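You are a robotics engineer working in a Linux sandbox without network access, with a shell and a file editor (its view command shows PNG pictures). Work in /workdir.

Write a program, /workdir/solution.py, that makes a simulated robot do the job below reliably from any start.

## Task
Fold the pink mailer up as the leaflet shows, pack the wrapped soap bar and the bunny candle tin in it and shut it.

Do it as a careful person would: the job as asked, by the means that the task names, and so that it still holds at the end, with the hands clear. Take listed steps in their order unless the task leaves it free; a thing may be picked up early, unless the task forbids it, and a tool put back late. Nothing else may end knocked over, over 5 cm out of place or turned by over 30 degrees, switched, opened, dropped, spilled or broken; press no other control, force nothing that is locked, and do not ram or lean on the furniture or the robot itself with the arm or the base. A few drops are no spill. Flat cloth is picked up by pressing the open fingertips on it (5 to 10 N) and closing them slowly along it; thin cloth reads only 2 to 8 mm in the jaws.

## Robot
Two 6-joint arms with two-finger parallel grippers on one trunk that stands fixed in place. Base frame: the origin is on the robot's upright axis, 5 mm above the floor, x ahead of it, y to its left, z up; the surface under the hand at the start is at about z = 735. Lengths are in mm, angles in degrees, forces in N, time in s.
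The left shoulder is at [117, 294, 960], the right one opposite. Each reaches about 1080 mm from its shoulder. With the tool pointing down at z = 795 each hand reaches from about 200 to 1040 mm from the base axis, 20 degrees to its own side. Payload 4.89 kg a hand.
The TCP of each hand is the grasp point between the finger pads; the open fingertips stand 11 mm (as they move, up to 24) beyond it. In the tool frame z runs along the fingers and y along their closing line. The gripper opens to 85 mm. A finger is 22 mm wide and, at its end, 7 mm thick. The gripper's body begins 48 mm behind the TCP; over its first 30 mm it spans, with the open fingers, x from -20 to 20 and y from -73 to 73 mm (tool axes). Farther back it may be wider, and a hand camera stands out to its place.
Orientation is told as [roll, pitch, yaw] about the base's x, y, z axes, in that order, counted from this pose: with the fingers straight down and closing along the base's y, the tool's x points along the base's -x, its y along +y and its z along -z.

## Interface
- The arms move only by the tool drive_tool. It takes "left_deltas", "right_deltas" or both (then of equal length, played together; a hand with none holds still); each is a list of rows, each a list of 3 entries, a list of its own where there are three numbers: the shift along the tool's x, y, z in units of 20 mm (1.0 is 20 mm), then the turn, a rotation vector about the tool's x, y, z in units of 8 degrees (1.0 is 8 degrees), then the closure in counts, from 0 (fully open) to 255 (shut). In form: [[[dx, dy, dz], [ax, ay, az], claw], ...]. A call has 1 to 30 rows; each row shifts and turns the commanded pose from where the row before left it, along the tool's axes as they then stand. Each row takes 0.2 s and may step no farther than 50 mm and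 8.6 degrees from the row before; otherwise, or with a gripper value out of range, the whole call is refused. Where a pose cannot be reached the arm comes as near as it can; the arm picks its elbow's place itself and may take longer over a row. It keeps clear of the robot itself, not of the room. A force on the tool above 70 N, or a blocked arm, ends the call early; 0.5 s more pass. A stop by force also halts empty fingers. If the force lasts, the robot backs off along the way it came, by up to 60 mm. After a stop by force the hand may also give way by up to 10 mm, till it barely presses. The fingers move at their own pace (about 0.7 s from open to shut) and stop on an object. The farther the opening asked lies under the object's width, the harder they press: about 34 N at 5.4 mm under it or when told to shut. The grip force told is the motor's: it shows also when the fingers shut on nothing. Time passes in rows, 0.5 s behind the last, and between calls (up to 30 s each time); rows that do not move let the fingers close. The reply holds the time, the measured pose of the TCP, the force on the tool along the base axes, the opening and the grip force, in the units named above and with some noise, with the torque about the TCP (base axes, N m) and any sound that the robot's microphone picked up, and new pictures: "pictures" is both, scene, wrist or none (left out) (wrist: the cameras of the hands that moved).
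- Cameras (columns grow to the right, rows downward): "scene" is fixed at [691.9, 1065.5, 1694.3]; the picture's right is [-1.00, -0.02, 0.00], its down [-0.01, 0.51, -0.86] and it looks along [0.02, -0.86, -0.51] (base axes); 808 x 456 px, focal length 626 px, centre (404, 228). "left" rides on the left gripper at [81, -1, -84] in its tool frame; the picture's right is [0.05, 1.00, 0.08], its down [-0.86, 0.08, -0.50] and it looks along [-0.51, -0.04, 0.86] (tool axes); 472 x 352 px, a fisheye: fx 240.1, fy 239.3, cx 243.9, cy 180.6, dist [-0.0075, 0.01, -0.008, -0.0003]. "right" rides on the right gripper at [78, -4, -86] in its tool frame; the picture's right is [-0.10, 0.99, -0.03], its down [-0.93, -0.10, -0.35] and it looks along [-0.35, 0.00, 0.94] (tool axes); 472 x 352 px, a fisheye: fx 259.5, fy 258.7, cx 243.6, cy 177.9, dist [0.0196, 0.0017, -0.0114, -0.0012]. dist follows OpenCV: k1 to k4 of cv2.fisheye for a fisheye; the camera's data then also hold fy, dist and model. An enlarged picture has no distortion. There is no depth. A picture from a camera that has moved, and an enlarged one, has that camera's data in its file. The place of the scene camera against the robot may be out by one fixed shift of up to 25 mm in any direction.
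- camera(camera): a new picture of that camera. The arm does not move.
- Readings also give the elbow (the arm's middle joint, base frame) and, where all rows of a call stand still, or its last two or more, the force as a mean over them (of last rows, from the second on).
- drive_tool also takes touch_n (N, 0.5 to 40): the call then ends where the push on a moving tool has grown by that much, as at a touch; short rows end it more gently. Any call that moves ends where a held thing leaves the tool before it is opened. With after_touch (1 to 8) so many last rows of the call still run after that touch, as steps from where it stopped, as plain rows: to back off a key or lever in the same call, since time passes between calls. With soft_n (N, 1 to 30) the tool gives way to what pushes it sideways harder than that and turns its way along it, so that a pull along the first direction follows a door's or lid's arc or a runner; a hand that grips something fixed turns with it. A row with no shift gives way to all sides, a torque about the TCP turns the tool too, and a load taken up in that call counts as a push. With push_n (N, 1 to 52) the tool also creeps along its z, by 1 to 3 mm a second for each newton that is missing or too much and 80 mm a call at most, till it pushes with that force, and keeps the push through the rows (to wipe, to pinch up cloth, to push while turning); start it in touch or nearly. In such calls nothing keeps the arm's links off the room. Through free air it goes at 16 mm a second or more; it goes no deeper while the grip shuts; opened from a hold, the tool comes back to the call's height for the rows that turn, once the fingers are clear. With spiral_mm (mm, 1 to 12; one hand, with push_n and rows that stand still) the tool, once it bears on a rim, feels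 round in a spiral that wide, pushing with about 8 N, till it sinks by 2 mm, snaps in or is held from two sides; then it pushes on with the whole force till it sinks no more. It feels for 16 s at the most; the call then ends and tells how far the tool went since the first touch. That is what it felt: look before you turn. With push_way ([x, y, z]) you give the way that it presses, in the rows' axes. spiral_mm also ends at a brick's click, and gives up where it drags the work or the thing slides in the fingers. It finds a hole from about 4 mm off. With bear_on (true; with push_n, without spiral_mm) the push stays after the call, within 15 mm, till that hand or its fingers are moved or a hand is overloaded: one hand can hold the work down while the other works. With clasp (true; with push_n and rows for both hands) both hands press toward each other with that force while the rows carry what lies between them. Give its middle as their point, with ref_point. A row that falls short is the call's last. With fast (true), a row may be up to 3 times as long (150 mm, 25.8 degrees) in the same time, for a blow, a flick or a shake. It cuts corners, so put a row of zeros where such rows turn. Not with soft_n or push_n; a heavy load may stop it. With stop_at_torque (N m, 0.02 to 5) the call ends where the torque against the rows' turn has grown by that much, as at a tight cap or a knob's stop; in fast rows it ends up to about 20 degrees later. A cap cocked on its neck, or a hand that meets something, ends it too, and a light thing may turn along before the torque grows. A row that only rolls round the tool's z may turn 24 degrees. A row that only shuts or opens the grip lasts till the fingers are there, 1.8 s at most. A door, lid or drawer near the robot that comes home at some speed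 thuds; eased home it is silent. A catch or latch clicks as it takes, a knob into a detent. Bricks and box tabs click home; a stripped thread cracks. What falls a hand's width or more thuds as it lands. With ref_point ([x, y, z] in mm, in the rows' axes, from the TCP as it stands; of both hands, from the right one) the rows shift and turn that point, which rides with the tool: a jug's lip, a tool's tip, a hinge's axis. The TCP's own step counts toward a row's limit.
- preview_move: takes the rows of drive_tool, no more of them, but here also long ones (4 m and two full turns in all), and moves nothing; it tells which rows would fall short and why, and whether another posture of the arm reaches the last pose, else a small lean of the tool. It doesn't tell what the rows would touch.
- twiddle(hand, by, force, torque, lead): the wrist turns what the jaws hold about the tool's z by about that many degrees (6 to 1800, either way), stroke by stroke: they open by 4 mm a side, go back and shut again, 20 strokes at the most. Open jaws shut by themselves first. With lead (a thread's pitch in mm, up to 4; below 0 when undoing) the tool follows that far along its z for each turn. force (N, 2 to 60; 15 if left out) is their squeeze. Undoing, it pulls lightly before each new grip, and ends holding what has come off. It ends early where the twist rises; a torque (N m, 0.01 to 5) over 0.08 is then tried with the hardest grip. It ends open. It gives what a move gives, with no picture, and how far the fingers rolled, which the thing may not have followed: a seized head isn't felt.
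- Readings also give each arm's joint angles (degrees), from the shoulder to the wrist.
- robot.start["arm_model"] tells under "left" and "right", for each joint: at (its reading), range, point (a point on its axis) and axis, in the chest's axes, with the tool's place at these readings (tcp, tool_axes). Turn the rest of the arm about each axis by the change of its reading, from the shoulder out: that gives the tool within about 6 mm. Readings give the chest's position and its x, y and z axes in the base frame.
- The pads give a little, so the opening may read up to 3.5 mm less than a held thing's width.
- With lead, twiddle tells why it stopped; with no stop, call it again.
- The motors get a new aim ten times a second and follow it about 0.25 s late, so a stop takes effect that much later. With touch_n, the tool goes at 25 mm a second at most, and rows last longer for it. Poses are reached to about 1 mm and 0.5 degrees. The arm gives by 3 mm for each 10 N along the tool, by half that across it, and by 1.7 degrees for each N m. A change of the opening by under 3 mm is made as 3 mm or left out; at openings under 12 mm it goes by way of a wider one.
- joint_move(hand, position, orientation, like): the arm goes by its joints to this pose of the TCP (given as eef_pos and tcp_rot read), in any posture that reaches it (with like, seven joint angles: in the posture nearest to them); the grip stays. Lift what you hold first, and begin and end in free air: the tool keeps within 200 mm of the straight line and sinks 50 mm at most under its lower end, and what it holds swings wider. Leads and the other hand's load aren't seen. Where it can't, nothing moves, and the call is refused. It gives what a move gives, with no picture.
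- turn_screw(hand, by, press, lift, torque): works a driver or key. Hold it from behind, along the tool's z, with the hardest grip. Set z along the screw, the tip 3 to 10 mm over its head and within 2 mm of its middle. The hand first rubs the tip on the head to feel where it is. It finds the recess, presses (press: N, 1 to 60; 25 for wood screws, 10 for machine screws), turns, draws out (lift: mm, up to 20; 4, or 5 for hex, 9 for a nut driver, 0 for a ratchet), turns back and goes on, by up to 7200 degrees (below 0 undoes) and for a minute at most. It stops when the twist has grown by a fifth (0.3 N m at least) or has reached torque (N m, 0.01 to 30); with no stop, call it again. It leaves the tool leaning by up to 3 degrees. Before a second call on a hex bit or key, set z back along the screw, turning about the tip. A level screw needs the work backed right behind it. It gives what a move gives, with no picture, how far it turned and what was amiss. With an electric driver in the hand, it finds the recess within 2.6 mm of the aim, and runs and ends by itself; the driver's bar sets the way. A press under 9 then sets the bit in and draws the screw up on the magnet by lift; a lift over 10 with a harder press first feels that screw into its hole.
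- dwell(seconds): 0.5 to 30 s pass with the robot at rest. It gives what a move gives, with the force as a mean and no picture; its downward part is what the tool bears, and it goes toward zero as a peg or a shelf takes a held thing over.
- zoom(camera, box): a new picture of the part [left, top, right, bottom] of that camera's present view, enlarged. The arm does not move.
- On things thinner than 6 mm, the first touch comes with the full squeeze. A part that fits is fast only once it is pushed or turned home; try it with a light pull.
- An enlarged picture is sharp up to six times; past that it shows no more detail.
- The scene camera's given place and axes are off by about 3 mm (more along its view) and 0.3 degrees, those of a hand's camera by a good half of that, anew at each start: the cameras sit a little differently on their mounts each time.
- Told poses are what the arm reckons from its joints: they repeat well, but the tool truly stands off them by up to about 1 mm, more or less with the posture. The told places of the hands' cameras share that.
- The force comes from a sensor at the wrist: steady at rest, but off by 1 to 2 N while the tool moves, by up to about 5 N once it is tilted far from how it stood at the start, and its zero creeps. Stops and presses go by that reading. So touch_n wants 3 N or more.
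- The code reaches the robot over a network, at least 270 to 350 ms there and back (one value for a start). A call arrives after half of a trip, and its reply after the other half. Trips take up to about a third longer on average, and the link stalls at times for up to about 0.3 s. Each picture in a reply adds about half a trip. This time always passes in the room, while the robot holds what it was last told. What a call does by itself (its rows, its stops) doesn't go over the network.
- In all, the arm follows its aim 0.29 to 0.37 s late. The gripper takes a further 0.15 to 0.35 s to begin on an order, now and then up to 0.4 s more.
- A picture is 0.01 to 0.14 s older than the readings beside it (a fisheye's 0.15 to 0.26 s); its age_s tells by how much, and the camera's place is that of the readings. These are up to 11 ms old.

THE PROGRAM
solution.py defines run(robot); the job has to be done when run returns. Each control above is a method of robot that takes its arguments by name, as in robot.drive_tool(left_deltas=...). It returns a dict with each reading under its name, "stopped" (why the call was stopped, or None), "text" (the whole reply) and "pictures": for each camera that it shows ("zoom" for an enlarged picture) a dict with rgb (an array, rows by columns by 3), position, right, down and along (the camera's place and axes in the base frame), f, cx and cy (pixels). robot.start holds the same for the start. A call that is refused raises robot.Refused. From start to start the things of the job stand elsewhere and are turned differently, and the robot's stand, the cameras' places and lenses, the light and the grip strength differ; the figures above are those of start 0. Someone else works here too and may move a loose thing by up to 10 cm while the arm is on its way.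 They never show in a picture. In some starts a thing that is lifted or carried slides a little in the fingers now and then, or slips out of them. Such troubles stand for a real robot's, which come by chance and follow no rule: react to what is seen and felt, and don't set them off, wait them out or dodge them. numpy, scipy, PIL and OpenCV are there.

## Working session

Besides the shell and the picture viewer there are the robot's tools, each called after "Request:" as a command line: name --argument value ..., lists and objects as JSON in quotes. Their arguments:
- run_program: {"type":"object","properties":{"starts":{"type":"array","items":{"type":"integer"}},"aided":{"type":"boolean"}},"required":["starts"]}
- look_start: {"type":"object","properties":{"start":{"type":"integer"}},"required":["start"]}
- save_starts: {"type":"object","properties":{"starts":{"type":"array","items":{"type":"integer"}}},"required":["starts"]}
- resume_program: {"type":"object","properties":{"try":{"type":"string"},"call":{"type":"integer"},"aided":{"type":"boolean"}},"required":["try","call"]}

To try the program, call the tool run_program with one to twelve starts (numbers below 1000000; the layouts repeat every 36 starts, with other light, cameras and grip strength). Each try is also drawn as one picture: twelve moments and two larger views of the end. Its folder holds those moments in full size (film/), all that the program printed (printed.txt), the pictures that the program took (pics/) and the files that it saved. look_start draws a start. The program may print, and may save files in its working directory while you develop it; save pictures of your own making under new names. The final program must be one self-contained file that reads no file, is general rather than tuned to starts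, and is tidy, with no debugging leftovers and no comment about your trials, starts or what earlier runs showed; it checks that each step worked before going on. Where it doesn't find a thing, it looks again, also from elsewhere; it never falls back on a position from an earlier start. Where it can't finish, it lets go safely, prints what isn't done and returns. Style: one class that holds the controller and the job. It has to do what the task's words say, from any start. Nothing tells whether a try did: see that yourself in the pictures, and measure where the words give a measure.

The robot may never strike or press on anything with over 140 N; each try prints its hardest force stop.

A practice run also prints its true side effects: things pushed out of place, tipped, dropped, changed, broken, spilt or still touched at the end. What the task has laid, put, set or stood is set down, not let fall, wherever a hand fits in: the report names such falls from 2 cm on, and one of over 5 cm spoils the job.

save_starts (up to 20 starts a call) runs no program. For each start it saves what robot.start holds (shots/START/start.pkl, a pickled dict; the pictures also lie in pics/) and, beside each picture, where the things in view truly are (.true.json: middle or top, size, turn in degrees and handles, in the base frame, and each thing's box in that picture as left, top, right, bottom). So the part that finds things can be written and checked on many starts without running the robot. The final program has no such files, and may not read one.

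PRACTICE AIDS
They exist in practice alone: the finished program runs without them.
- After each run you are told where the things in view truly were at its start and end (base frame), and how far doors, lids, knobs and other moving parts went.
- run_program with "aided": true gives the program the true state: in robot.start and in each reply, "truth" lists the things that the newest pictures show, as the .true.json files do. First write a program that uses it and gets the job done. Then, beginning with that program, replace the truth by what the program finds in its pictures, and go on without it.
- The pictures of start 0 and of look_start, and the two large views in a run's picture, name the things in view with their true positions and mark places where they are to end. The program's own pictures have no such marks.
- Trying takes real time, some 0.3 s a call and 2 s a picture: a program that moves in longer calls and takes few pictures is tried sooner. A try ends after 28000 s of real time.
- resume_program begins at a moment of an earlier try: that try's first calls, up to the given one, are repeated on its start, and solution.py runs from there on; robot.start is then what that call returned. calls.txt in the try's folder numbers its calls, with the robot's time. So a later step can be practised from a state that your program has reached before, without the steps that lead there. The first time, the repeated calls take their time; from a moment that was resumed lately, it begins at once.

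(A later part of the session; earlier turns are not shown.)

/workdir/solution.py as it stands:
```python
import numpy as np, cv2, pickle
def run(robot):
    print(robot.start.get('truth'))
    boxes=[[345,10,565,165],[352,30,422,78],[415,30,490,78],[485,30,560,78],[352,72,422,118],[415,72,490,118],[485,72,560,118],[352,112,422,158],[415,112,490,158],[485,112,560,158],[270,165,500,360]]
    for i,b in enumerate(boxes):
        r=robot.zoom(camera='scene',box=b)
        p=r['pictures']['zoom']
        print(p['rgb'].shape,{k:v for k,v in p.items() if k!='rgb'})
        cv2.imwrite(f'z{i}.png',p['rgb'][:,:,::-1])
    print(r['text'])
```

View /workdir/v/leaf.png

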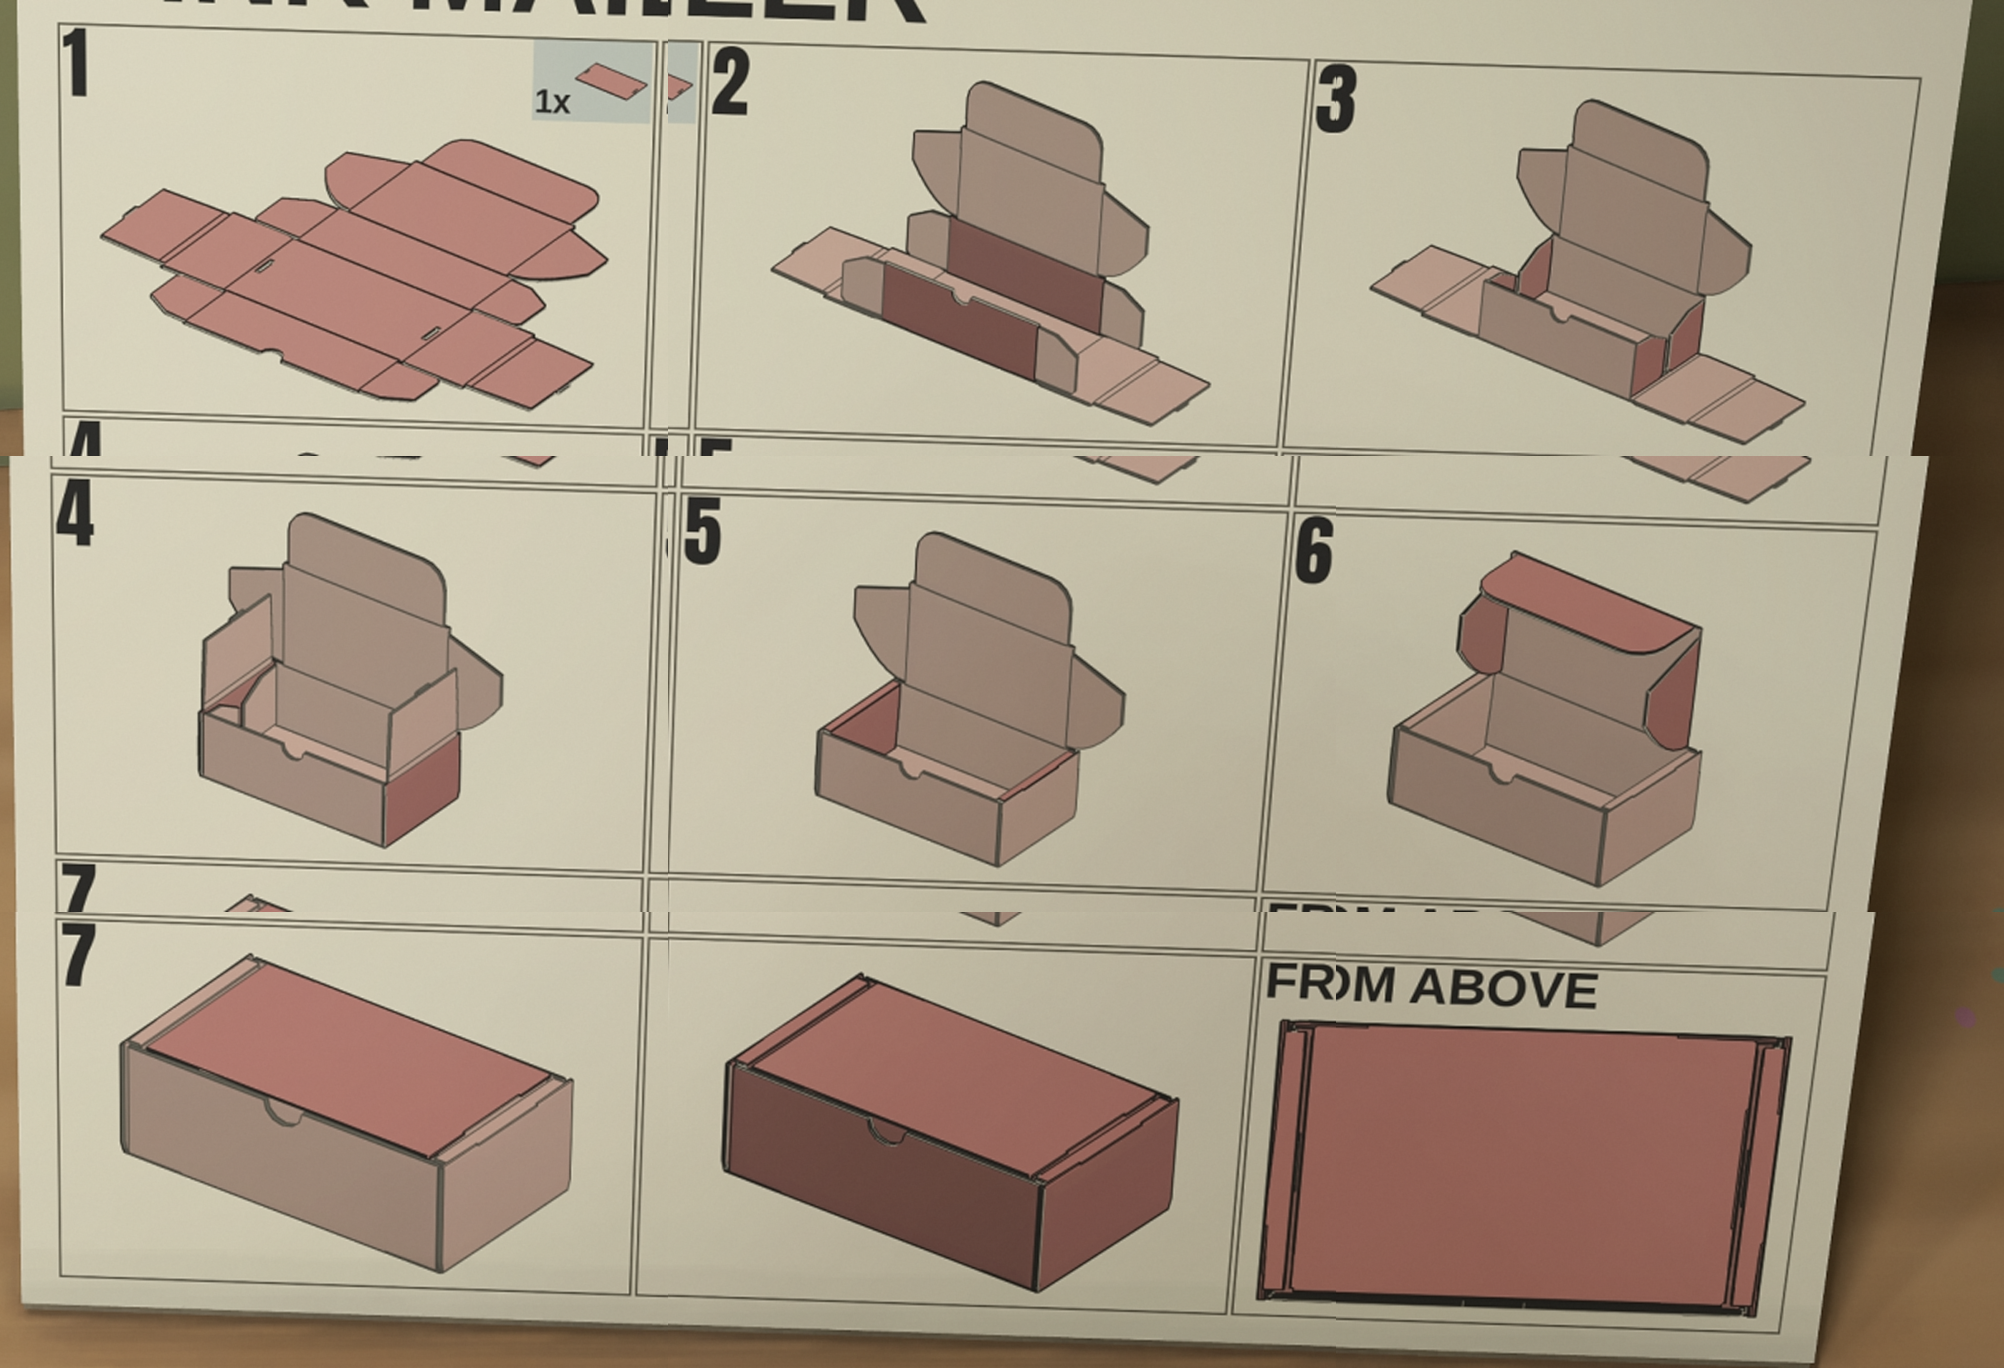

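View /workdir/runs/003_start1/z10.png

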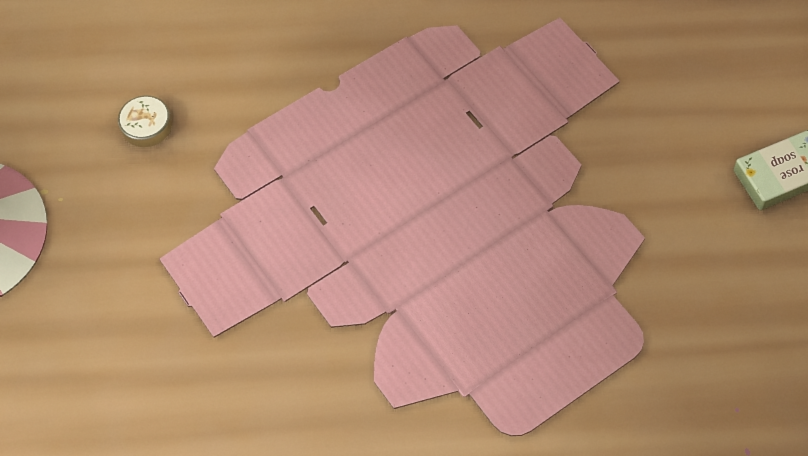

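```bash
cd /workdir; cat > geo.py <<'E'
import json, numpy as np, collections
acc=collections.defaultdict(list)
for i in range(36):
  T={}
  for c in ['scene','left','right']:
    for t in json.load(open(f'/workdir/shots/{i}/pics/000_{c}.true.json'))['things']:
        T[t['name']]=t
  m=T['pink mailer']; a=np.radians(m['yaw']); R=np.array([[np.cos(a),np.sin(a),0],[-np.sin(a),np.cos(a),0],[0,0,1]])
  c=np.array(m['centre']); 
  acc['thick'].append([m['foot_top_z'][1]-m['foot_top_z'][0],c[2]-m['foot_top_z'][0],m['foot_top_z'][0]-T['wrapped soap bar']['foot_top_z'][0]])
  for n,t in T.items():
    if n.startswith('pink mailer '):
      for k in ('centre','pivot','top'):
        if k in t: acc[n[12:]+' '+k].append(R@(np.array(t[k])-c))
for k in sorted(acc): print(k,len(acc[k]),np.mean(acc[k],0).round(1),np.std(acc[k],0).round(1))
E
python3 geo.py; which gcc g++ cc clang; python3 -c "import matplotlib" ; python3 -c "import numba"; python3 --version
```

```text
back wall centre 26 [-0.2 83.2  0. ] [0.4 0.3 0. ]
back wall pivot 26 [-0.1 51.5  0. ] [0.4 0.4 0. ]
front wall centre 17 [ -0.1 -82.8   0. ] [0.6 0.4 0. ]
front wall pivot 17 [ -0.1 -51.5   0. ] [0.4 0.4 0. ]
inside top 36 [-0.   4.1  1.6] [0.4 0.4 0.5]
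left back ear centre 26 [-112.7   81.3    0. ] [0.5 0.6 0. ]
left back ear pivot 26 [-90.   83.7   0. ] [0.5 0.6 0. ]
left front ear centre 20 [-112.6  -81.7    0. ] [0.5 0.7 0. ]
left front ear pivot 20 [-90.  -83.8   0. ] [0.6 0.5 0. ]
left inner wall centre 24 [-1.938e+02 -1.000e-01  0.000e+00] [0.4 1.1 0. ]
left inner wall pivot 24 [-1.633e+02 -1.000e-01  0.000e+00] [0.4 0.9 0. ]
left lid wing centre 27 [-105.2  164.2    0. ] [0.7 0.7 0. ]
left lid wing pivot 27 [-82.1 162.7   0. ] [0.8 0.5 0. ]
left outer wall centre 22 [-125.1   -0.     0. ] [0.4 0.7 0. ]
left outer wall pivot 22 [-93.4  -0.    0. ] [0.4 0.6 0. ]
left wall top centre 24 [-160.    0.    0.] [0.5 0.9 0. ]
left wall top pivot 24 [-1.564e+02 -1.000e-01  0.000e+00] [0.4 0.9 0. ]
lid centre 28 [ -0.2 164.4   0. ] [0.7 0.4 0. ]
lid pivot 28 [ -0.3 114.5   0. ] [0.7 0.4 0. ]
right back ear centre 27 [112.4  81.4   0. ] [0.6 0.7 0. ]
right back ear pivot 27 [89.8 83.5  0. ] [0.6 0.6 0. ]
right front ear centre 20 [112.5 -81.7   0. ] [0.4 0.7 0. ]
right front ear pivot 20 [ 89.8 -83.9   0. ] [0.4 0.5 0. ]
right inner wall centre 22 [193.7  -0.2   0. ] [0.4 1.1 0. ]
right inner wall pivot 22 [163.   -0.2   0. ] [0.4 0.9 0. ]
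right lid wing centre 24 [105.  164.3   0. ] [0.8 0.7 0. ]
right lid wing pivot 24 [ 81.8 162.8   0. ] [0.9 0.6 0. ]
right outer wall centre 23 [124.9  -0.2   0. ] [0.3 0.8 0. ]
right outer wall pivot 23 [93.1 -0.1  0. ] [0.3 0.6 0. ]
right wall top centre 21 [159.9  -0.3   0. ] [0.4 0.8 0. ]
right wall top pivot 21 [156.2  -0.3   0. ] [0.4 0.8 0. ]
thick 36 [3.  1.4 0. ] [0.  0.5 0. ]
tuck flap centre 26 [ -0.4 242.2   0. ] [1.  0.4 0. ]
tuck flap pivot 26 [ -0.3 214.    0. ] [0.9 0.4 0. ]
Python 3.13.15which: no gcc in (/usr/local/sbin:/usr/local/bin:/usr/sbin:/usr/bin:/sbin:/bin)
which: no g++ in (/usr/local/sbin:/usr/local/bin:/usr/sbin:/usr/bin:/sbin:/bin)
which: no cc in (/usr/local/sbin:/usr/local/bin:/usr/sbin:/usr/bin:/sbin:/bin)
which: no clang in (/usr/local/sbin:/usr/local/bin:/usr/sbin:/usr/bin:/sbin:/bin)
Traceback (most recent call last):
  File "<string>", line 1, in <module>
    import matplotlib
ModuleNotFoundError: No module named 'matplotlib'
Traceback (most recent call last):
  File "<string>", line 1, in <module>
    import numba
ModuleNotFoundError: No module named 'numba'
```

```bash
cd /workdir; cat > lib.py <<'E'
import numpy as np, cv2, pickle
from scipy.spatial.transform import Rotation as Rot
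R0=np.diag([-1.,1.,-1.])
np.set_printoptions(precision=1,suppress=True,linewidth=200)
def V(*a): return np.array(a,float)
def unit(v): v=np.asarray(v,float); return v/np.linalg.norm(v)
def rot(ax,deg): return Rot.from_rotvec(unit(ax)*np.radians(deg)).as_matrix()
def Rz(d): return rot((0,0,1),d)
def Rx(d): return rot((1,0,0),d)
def Ry(d): return rot((0,1,0),d)
def sd(a): return np.sin(np.radians(a))
def cd(a): return np.cos(np.radians(a))
def ori(z,x):
    z=unit(z); x=np.asarray(x,float); x=unit(x-z*(x@z)); return np.column_stack([x,np.cross(z,x),z])
H=('left','right')
class Dev:
    def __init__(s,robot):
        s.r=robot; s.truth={}; s.n=0; s.take(robot.start)
        s.cmd={h:s.pose(h) for h in H}
        s.claw={h:int(np.clip(round(255*(1-s.last[h+'_opening']/85.)),0,255)) if s.last[h+'_gripper_force']<5 else 255 for h in H}
    def take(s,r):
        if 'left_eef_pos' in r: s.last=r
        s.fresh={}
        for t in r.get('truth') or []: s.truth[t['name']]=t; s.fresh[t['name']]=t
        return r
    def call(s,name,**k):
        s.n+=1
        return s.take(getattr(s.r,name)(**k))
    def pose(s,h):
        return np.array(s.last[h+'_eef_pos'],float), Rot.from_euler('xyz',s.last[h+'_tcp_rot'],degrees=True).as_matrix()@R0
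    def F(s,h): return np.array(s.last[h+'_contact_force'])
    def rows(s,h,way,ns):
        p,R=s.cmd[h]; out=[]; c=s.claw[h]
        for w,n in zip(way,ns):
            q,Q=w[0],w[1]
            if len(w)>2: c=w[2]
            rv=Rot.from_matrix(R.T@Q).as_rotvec()/n; d=(q-p)/n; dR=Rot.from_rotvec(rv).as_matrix()
            for i in range(n):
                out.append([list(map(float,R.T@d/20)),list(map(float,np.degrees(rv)/8)),int(c)]); R=R@dR
            p=q
        return out,(p,R),c
    def go(s,left=None,right=None,step=40,astep=8,still=0,say=True,**k):
        W={h:(w if isinstance(w,list) else [w]) for h,w in (('left',left),('right',right)) if w is not None}
        m=max(len(w) for w in W.values()); ns=[1]*m
        for h in W:
            W[h]=W[h]+[W[h][-1]]*(m-len(W[h]))
            p,R=s.cmd[h]
            for i,w in enumerate(W[h]):
                ns[i]=max(ns[i],int(np.ceil(np.linalg.norm(w[0]-p)/step-1e-6)),int(np.ceil(np.degrees(Rot.from_matrix(R.T@w[1]).magnitude())/astep-1e-6))); p,R=w[0],w[1]
        rows={}
        for h in W:
            rows[h],s.cmd[h],s.claw[h]=s.rows(h,W[h],ns)
            rows[h]+=[[[0,0,0],[0,0,0],int(s.claw[h])]]*still
        N=sum(ns)+still; pics=k.pop('pictures',None)
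        for i in range(0,N,30):
            kk=dict(k)
            if pics and i+30>=N: kk['pictures']=pics
            r=s.call('drive_tool',**{h+'_deltas':rows[h][i:i+30] for h in W},**kk)
            if r['stopped']: break
        if say:
            for h in W:
                p,R=s.pose(h)
                print(f'#{s.n} t{r["time"]:.0f} {h[0]} err',s.B.T@(p-s.cmd[h][0]),'%.1f'%np.degrees(Rot.from_matrix(R.T@s.cmd[h][1]).magnitude()),'F',s.B.T@s.F(h),'op',r[h+'_opening'],r[h+'_gripper_force'],r['stopped'] or '',s.extra(r))
        if r['stopped'] or s.REL:
            for h in W: s.cmd[h]=s.pose(h)
        return r
    REL=False
    B=np.eye(3); O=np.zeros(3)
    def extra(s,r):
        return ' | '.join(l for l in r['text'].split('\n') if l and not l.startswith(('time:','left_','right_','chest')))[:400]
    def frame(s):
        m=s.truth['pink mailer']; s.B=Rz(m['yaw']); s.O=V(m['centre'][0],m['centre'][1],m['foot_top_z'][0])
    def angles(s):
        print('   ',{''.join(w[0] for w in n.split()[2:]):t['now'] for n,t in sorted(s.fresh.items()) if 'now' in t}, [ (s.B.T@(V(*t['centre'])-s.O),t['yaw'],t['tilt']) for n,t in s.fresh.items() if n=='pink mailer'])
    def project(s,cam,P):
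        d=np.asarray(P,float)-cam['position']; x,y,z=d@cam['right'],d@cam['down'],d@cam['along']
        if cam.get('model')=='fisheye':
            r=np.hypot(x,y)+1e-9; t=np.arctan2(r,z); k=cam['dist']; td=t*(1+k[0]*t**2+k[1]*t**4+k[2]*t**6+k[3]*t**8)
            return np.stack([cam['cx']+cam['f']*td*x/r,cam['cy']+cam['fy']*td*y/r],-1)
        return np.stack([cam['cx']+cam['f']*x/z,cam['cy']+cam['f']*y/z],-1)
    def save(s,name,pic):
        cv2.imwrite(name+'.png',pic['rgb'][:,:,::-1]); pickle.dump((pic,{h:s.pose(h) for h in H},s.fresh),open(name+'.pkl','wb'))
E
cat > e1.py <<'E'
def run(robot):
    d=Dev(robot); d.frame()
    sc=robot.start['pictures']['scene']
    def zs(name,P,half):
        u=d.project(sc,P); k=half*sc['f']/((P-sc['position'])@sc['along'])
        r=d.call('zoom',camera='scene',box=[int(u[0]-k*1.77),int(u[1]-k),int(u[0]+k*1.77),int(u[1]+k)]); d.save(name,r['pictures']['zoom'])
    r=d.go(right=(V(350,-550,1000),R0)); print(r['text']); print(list(r.keys()))
    for i,(x,y) in enumerate([(-120,-40),(120,-40),(-110,80),(110,80),(-80,200),(80,200)]):
        zs(f'b{i}',d.O+d.B@V(x,y,0),90)
    P=V(620,0,950); v=unit(P-sc['position']); z=unit(np.cross(v,V(1,0,0))); 
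    if z[1]>0: z=-z
    R=ori(z,v)
    d.go(left=(V(620,100,1000),R0))
    R=ori(z,-v)
    d.go(left=(P,R))
    for c in (0,128,200,225,240,255):
        d.go(left=(P,R,c),still=2); zs(f'g{c}',P-z*50,85)
    R=R@Rz(90)
    if R[0,0]>0: R=R@Rz(180)
    d.go(left=(P,R)); zs('s255',P-z*50,85); zs('s255w',P-z*150,170)
    d.go(left=(P,R,0),still=2); zs('s0',P-z*50,85)
    r=d.call('preview_move',left_deltas=[[[0,0,50],[0,0,0],0]]); print(r)
E
cat lib.py e1.py > solution.py
```

```text
(no output)
```

Request:
run_program --starts '[4]' --aided true

```text
start 4: the program ran to its end; ended at 35 s after 27 calls; force stops 0; side effects: none; picture: runs/004_start4/film.png
truly, at the start (base frame, mm): pink mailer middle [591.0, 77.0, 732.0], turned -81.0 degrees; wrapped soap bar middle [876.0, -35.0, 742.0], turned -132.0 degrees; pink mailer inside top [595.0, 78.0, 734.0], turned -81.0 degrees; bunny candle tin middle [723.0, 304.0, 740.0], turned 104.0 degrees; pink mailer left inner wall middle [560.0, 268.0, 732.0], turned to -0.0 degrees (shut 90.0, open 0.0); pink mailer left wall top middle [565.0, 235.0, 732.0], turned to -0.0 degrees (shut 90.0, open 0.0); pink mailer left outer wall middle [571.0, 200.0, 732.0], turned to -0.0 degrees (shut 90.0, open 0.0); pink mailer right inner wall middle [622.0, -114.0, 732.0], turned to -0.0 degrees (shut 90.0, open 0.0); pink mailer right wall top middle [616.0, -81.0, 732.0], turned to -0.0 degrees (shut 90.0, open 0.0); pink mailer right front ear middle [528.0, -47.0, 732.0], turned to -0.0 degrees (shut 90.0, open 0.0); pink mailer left back ear middle [653.0, 201.0, 732.0], turned to 0.0 degrees (shut 90.0, open 0.0); pink mailer right outer wall middle [611.0, -46.0, 732.0], turned to -0.0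 degrees (shut 90.0, open 0.0); pink mailer left front ear middle [492.0, 175.0, 732.0], turned to -0.0 degrees (shut 90.0, open 0.0); pink mailer left lid wing middle [736.0, 207.0, 732.0], turned to 0.0 degrees (shut 90.0, open 0.0); striped carousel roof middle [556.0, 483.0, 753.0], turned -97.0 degrees; pink mailer right back ear middle [689.0, -21.0, 732.0], turned to 0.0 degrees (shut 90.0, open 0.0)
truly, at the end (base frame, mm): pink mailer middle [591.0, 77.0, 732.0], turned -81.0 degrees; wrapped soap bar middle [876.0, -35.0, 742.0], turned -132.0 degrees; pink mailer inside top [595.0, 78.0, 734.0], turned -81.0 degrees; bunny candle tin middle [723.0, 304.0, 740.0], turned 104.0 degrees; pink mailer right outer wall middle [611.0, -46.0, 732.0], turned to -0.0 degrees (shut 90.0, open 0.0); pink mailer right back ear middle [689.0, -21.0, 732.0], turned to 0.0 degrees (shut 90.0, open 0.0); pink mailer right wall top middle [616.0, -81.0, 732.0], turned to -0.0 degrees (shut 90.0, open 0.0); pink mailer right front ear middle [528.0, -47.0, 732.0], turned to -0.0 degrees (shut 90.0, open 0.0); pink mailer back wall middle [673.0, 90.0, 732.0], turned to -0.0 degrees (shut 90.0, open 0.0); pink mailer right inner wall middle [622.0, -114.0, 732.0], turned to -0.0 degrees (shut 90.0, open 0.0); pink mailer front wall middle [509.0, 64.0, 732.0], turned to 0.0 degrees (shut 90.0, open 0.0); pink mailer right lid wing middle [770.0, 0.0, 732.0], turned to 0.0 degrees (shut 90.0, open 0.0); pink mailer lid middle [753.0, 103.0, 732.0], turned to -0.0 degrees (shut 90.0, open 0.0); pink mailer left back ear middle [653.0, 201.0, 732.0], turned to 0.0 degrees (shut 90.0, open 0.0); pink mailer left outer wall middle [571.0, 200.0, 732.0], turned to -0.0 degrees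 (shut 90.0, open 0.0); pink mailer left front ear middle [492.0, 175.0, 732.0], turned to -0.0 degrees (shut 90.0, open 0.0)
truly, parts that move: pink mailer left inner wall turns from 90 (shut) to 0 (open) degrees: -0 at the start, -0 to -0 on the way, -0 at the end; pink mailer left wall top turns from 90 (shut) to 0 (open) degrees: -0 at the start, -0 to -0 on the way, -0 at the end; pink mailer left outer wall turns from 90 (shut) to 0 (open) degrees: -0 at the start, -0 to -0 on the way, -0 at the end; pink mailer right inner wall turns from 90 (shut) to 0 (open) degrees: -0 at the start, -0 to -0 on the way, -0 at the end; pink mailer right wall top turns from 90 (shut) to 0 (open) degrees: -0 at the start, -0 to -0 on the way, -0 at the end; pink mailer right front ear turns from 90 (shut) to 0 (open) degrees: -0 at the start, -0 to -0 on the way, -0 at the end; pink mailer left back ear turns from 90 (shut) to 0 (open) degrees: 0 at the start, 0 to 0 on the way, 0 at the end; pink mailer right outer wall turns from 90 (shut) to 0 (open) degrees: -0 at the start, -0 to -0 on the way, -0 at the end
, 749.0]}, {'name': 'pink mailer right outer wall', 'centre': [611.0, -46.0, 732.0], 'moves': 'turns', 'axis': [-0.99, -0.16, 0.0], 'pivot': [606.0, -15.0, 732.0], 'now': -0.0, 'shut_open': [90.0, 0.0]}, {'name': 'pink mailer right back ear', 'centre': [689.0, -21.0, 732.0], 'handles': [[688.0, -38.0, 732.0]], 'moves': 'turns', 'axis': [-0.99, -0.16, 0.0], 'pivot': [688.0, 2.0, 732.0], 'now': 0.0, 'shut_open': [90.0, 0.0]}, {'name': 'pink mailer right wall top', 'centre': [616.0, -81.0, 732.0], 'moves': 'turns', 'axis': [-0.99, -0.16, 0.0], 'pivot': [616.0, -77.0, 732.0], 'now': -0.0, 'shut_open': [90.0, 0.0]}, {'name': 'pink mailer right front ear', 'centre': [528.0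, -47.0, 732.0], 'handles': [[535.0, -63.0, 732.0]], 'moves': 'turns', 'axis': [-0.99, -0.16, 0.0], 'pivot': [522.0, -25.0, 732.0], 'now': -0.0, 'shut_open': [90.0, 0.0]}, {'name': 'pink mailer back wall', 'centre': [673.0, 90.0, 732.0], 'moves': 'turns', 'axis': [0.16, -0.99, 0.0], 'pivot': [641.0, 85.0, 732.0], 'now': -0.0, 'shut_open': [90.0, 0.0]}, {'name': 'pink mailer right inner wall', 'centre': [622.0, -114.0, 732.0], 'handles': [[625.0, -137.0, 732.0]], 'moves': 'turns', 'axis': [-0.99, -0.16, 0.0], 'pivot': [617.0, -84.0, 732.0], 'now': -0.0, 'shut_open': [90.0, 0.0]}, {'name': 'pink mailer front wall', 'centre': [509.0, 64.0, 732.0], 'moves': 'turns', 'axis': [-0.16, 0.99, 0.0], 'pivot': [540.0, 69.0, 732.0], 'now': 0.0, 'shut_open': [90.0, 0.0]}, {'name': 'pink mailer right lid wing', 'centre': [770.0, 0.0, 732.0], 'handles': [[783.0, -22.0, 732.0]], 'moves': 'turns', 'axis': [-0.99, -0.16, 0.0], 'pivot': [764.0, 22.0, 732.0], 'now': 0.0, 'shut_open': [90.0, 0.0]}, {'name': 'pink mailer lid', 'centre': [753.0, 103.0, 732.0], 'moves': 'turns', 'axis': [0.16, -0.99, 0.0], 'pivot': [704.0, 95.0, 732.0], 'now': -0.0, 'shut_open': [90.0, 0.0]}, {'name': 'pink mailer left back ear', 'centre': [653.0, 201.0, 732.0], 'handles': [[647.0, 217.0, 732.0]], 'moves': 'turns', 'axis': [0.99, 0.16, 0.0], 'pivot': [659.0, 179.0, 732.0], 'now': 0.0, 'shut_open': [90.0, 0.0]}, {'name': 'pink mailer left outer wall', 'centre': [571.0, 200.0, 732.0], 'moves': 'turns', 'axis': [0.99, 0.16, 0.0], 'pivot': [576.0, 169.0, 732.0], 'now': -0.0, 'shut_open': [90.0, 0.0]}, {'name': 'pink mailer left front ear', 'centre': [492.0, 175.0, 732.0], 'handles': [[493.0, 192.0, 732.0]], 'moves': 'turns', 'axis': [0.99, 0.16, 0.0], 'pivot': [494.0, 152.0, 732.0], 'now': -0.0, 'shut_open': [90.0,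 0.0]}], 'pictures': {}}
```

```bash
cd /workdir; cut -c1-600 runs/004_start4/printed.txt; cat > mont.py <<'E'
import sys,cv2,numpy as np,glob
# mont.py out cols width files...
out,cols,w=sys.argv[1],int(sys.argv[2]),int(sys.argv[3]); ims=[]
for f in sys.argv[4:]:
    im=cv2.imread(f); im=cv2.resize(im,(w,int(im.shape[0]*w/im.shape[1])),interpolation=cv2.INTER_AREA)
    cv2.putText(im,f.split('/')[-1][:-4],(4,16),0,0.55,(0,0,0),3);cv2.putText(im,f.split('/')[-1][:-4],(4,16),0,0.55,(0,255,255),1); ims.append(im)
while len(ims)%cols: ims.append(np.zeros((1,w,3),np.uint8))
rows=[]
for i in range(0,len(ims),cols):
    h=max(m.shape[0] for m in ims[i:i+cols]); rows.append(np.hstack([np.pad(m,((0,h-m.shape[0]),(0,0),(0,0))) for m in ims[i:i+cols]]))
cv2.imwrite(out,np.vstack(rows))
E
cd runs/004_start4; python3 ../../mont.py ../../v/a.png 2 808 g0.png g128.png g225.png g255.png s255.png s255w.png
```

```text
#1 t3 r err [-107.7   73.8    9.4] 0.6 F [ 0.7 -0.3  0.6] op 85.3 0.0 stopped in row 10 (right hand): the arm was blocked; the commanded pose is now the measured one right joints allow a turn about the tool's z of: [200.0, -150.0] | the right forearm leant on something, up to 42 N | stops so far: 1 | stopped in row 10 (right hand): the arm was blocked; the commanded pose is now the measured one
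time: 2.6
left_eef_pos: [577.2, 284.7, 1035.1]
left_tcp_rot: [0.0, 0.0, 0.1]
left_contact_force: [-0.8, 0.3, 0.3]
left_wrist_torque: [-0.05, -0.1, 0.01]
left_opening: 85.3
left_gripper_force: 0.0
left_joint angles: [0.1, 5.4, 0.0, 100.3, 105.7, 90.0, 0.3]
left_elbow: [99.9, 412.9, 1383.0]
right_eef_pos: [406.0, -432.1, 1009.4]
right_tcp_rot: [0.4, -0.4, 0.3]
right_contact_force: [-0.2, -0.7, 0.6]
right_wrist_torque: [0.09, -0.02, 0.01]
right_opening: 85.3
right_gripper_force: 0.0
right_joint angles: [-25.1, -22.2, 0.0, 127.4, 105.3, 89.5, -25.4]
right_elbow: [-82.9, -344.9, 1352.9]
right joints allow a turn about the tool's z of: [200.0, -150.0]
the right forearm leant on something, up to 42 N
chest position: [-0.2, 0.3, 959.9]
chest axes: [[1.0, 0.0, 0.0], [0.0, 1.0, -0.0002], [0.0, 0.0002, 1.0]]
stops so far: 1
stopped in row 10 (right hand): the arm was blocked; the commanded pose is now the measured one
['stopped', 'text', 'time', 'left_eef_pos', 'left_tcp_rot', 'left_contact_force', 'left_wrist_torque', 'left_opening', 'left_gripper_force', 'left_joint angles', 'left_elbow', 'right_eef_pos', 'right_tcp_rot', 'right_contact_force', 'right_wrist_torque', 'right_opening', 'right_gripper_force', 'right_joint angles', 'right_elbow', "right joints allow a turn about the tool's z of", 'the right forearm leant on something, up to 42 N', 'chest position', 'chest axes', 'stops so far', 'stopped in row 10 (right hand)', 'truth', 'pictures']
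#8 t8 l err [ 0.1 -0.3  0.3] 0.1 F [-0.  -0.7  0.5] op 85.3 0.0  left joints allow a turn about the tool's z of: [190.0, -150.0] | the right forearm leant on something, up to 11 N | stops so far: 1
#9 t12 l err [ 0.7 -0.5  1.3] 0.2 F [ 0.4 -0.1 -3.8] op 85.3 0.0  left joints allow a turn about the tool's z of: [280.0, -70.0] | the right forearm leant on something, up to 8 N | stops so far: 1
#10 t14 l err [ 0.7 -0.1  1. ] 0.1 F [ 0.3  0.2 -4.1] op 85.3 0.0  left joints allow a turn about the tool's z of: [280.0, -70.0] | the right forearm leant on something, up to 7 N | stops so far: 1
#12 t16 l err [ 0.4 -0.1  1. ] 0.1 F [ 0.4  0.2 -3.9] op 42.3 0.0  left joints allow a turn about the tool's z of: [280.0, -70.0] | the right forearm leant on something, up to 7 N | stops so far: 1
#14 t19 l err [ 0.5 -1.   1.1] 0.2 F [ 0.2  0.3 -3.5] op 18.3 0.1  left joints allow a turn about the tool's z of: [280.0, -70.0] | the right forearm leant on something, up to 6 N | stops so far: 1
#16 t21 l err [ 0.3 -1.   0.9] 0.2 F [ 0.6  0.4 -3.7] op 10.4 0.1  left joints allow a turn about the tool's z of: [280.0, -70.0] | the right forearm leant on something, up to 6 N | stops so far: 1
#18 t24 l err [ 0.6 -0.6  0.9] 0.2 F [ 0.8 -0.  -3.4] op 4.9 0.0  left joints allow a turn about the tool's z of: [280.0, -70.0] | the right forearm leant on something, up to 6 N | stops so far: 1
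#20 t26 l err [ 0.5 -0.6  0.9] 0.2 F [ 0.7  0.1 -3.4] op 0.0 56.3  left joints allow a turn about the tool's z of: [280.0, -70.0] | the right forearm leant on something, up to 6 N | stops so far: 1
#22 t30 l err [ 0.4 -0.5  0.8] 0.2 F [ 0.9  0.3 -3.4] op 0.0 56.2  left joints allow a turn about the tool's z of: [190.0, -160.0] | the right forearm leant on something, up to 6 N | stops so far: 1
#25 t34 l err [0.  0.2 0.6] 0.3 F [ 1.1  0.3 -3.6] op 85.3 0.0  left joints allow a turn about the tool's z of: [190.0, -160.0] | the right forearm leant on something, up to 6 N | stops so far: 1
{'stopped': None, 'text': 'left hand would fall short: row 1 (row 1: joint 3 at its end (1 is at the shoulder); short by 546.0 mm and 0.0 degrees; no clear posture reaches the last pose from here)', 'left hand would fall short': 'row 1 (row 1: joint 3 at its end (1 is at the shoulder); short by 546.0 mm and 0.0 degrees; no clear posture reaches the last pose from here)', 'truth': [{'name': 'pink mailer', 'centre': [591.0, 77.0, 732.0], 'size': [186.0, 103.0, 3.0], 'yaw': -81.0, 'tilt': 0, 'foot_top_z': [731.0, 734.0]}, {'name': 'wrapped soap bar', 'centre': [876.0, -35.0, 742.0], 'size': [76.0
```

View /workdir/v/a.png

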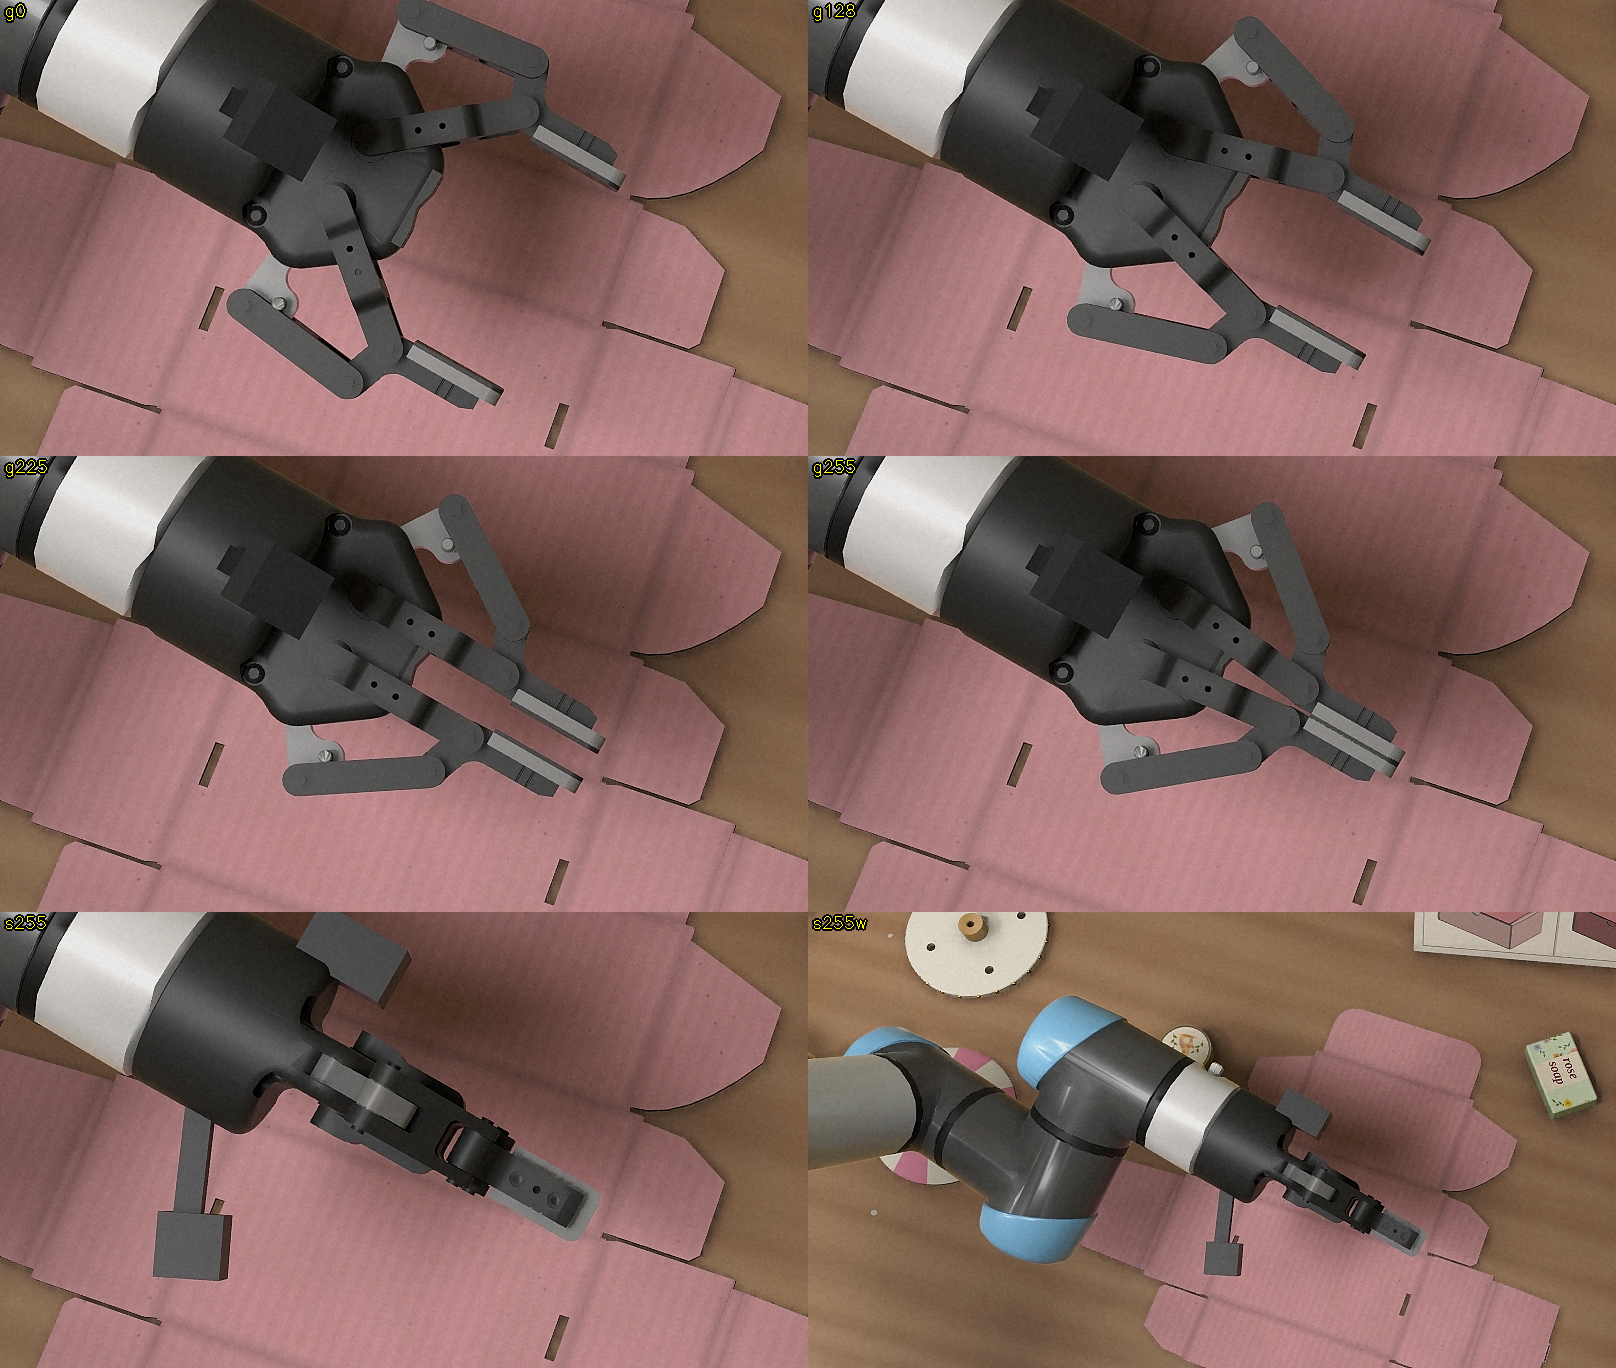

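```bash
cd /workdir; cat > rect.py <<'E'
from lib import *
proj=lambda c,P:Dev.project(None,c,P)
def rect(pic,O,U,W,ur,wr,k,grid=10):
    u,w=np.meshgrid(np.arange(ur[0],ur[1],1/k),np.arange(wr[1],wr[0],-1/k))
    q=proj(pic,O+u[...,None]*U+w[...,None]*W).astype(np.float32)
    im=cv2.remap(pic['rgb'][:,:,::-1],q[...,0],q[...,1],cv2.INTER_CUBIC)
    if grid:
        g=im.copy()
        for a in range(ur[0],ur[1],grid):
            x=int((a-ur[0])*k); cv2.line(g,(x,0),(x,9999),(0,255,0),1)
            if a%(2*grid)==0: cv2.putText(im,str(a),(x-8,12),0,0.4,(0,255,255),1);cv2.putText(g,str(a),(x-8,12),0,0.4,(0,255,255),1)
        for a in range(wr[0],wr[1],grid):
            y=int((wr[1]-a)*k); cv2.line(g,(0,y),(9999,y),(0,255,0),1)
            if a%(2*grid)==0: cv2.putText(im,str(a),(0,y+4),0,0.4,(0,255,255),1);cv2.putText(g,str(a),(0,y+4),0,0.4,(0,255,255),1)
        im=cv2.addWeighted(im,0.8,g,0.2,0)
    return im
if __name__=='__main__':
    ims=[]
    for n,ax in (('g0',1),('g128',1),('g255',1),('s255',0)):
        pic,P,_=pickle.load(open(f'runs/004_start4/{n}.pkl','rb')); p,R=P['left']
        pic['rgb']=(255*(pic['rgb']/255.)**0.6).astype(np.uint8)
        ims.append(rect(pic,p,R[:,2],R[:,ax],(-160,40),(-80,80) if ax else (-60,100),4))
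    cv2.imwrite('v/a.png',np.vstack([np.hstack(ims[:2]),np.hstack(ims[2:])]))
E
python3 rect.py; cd runs/004_start4; python3 ../../mont.py ../../v/b.png 2 808 b0.png b1.png b2.png b5.png
```

```text
(no output)
```

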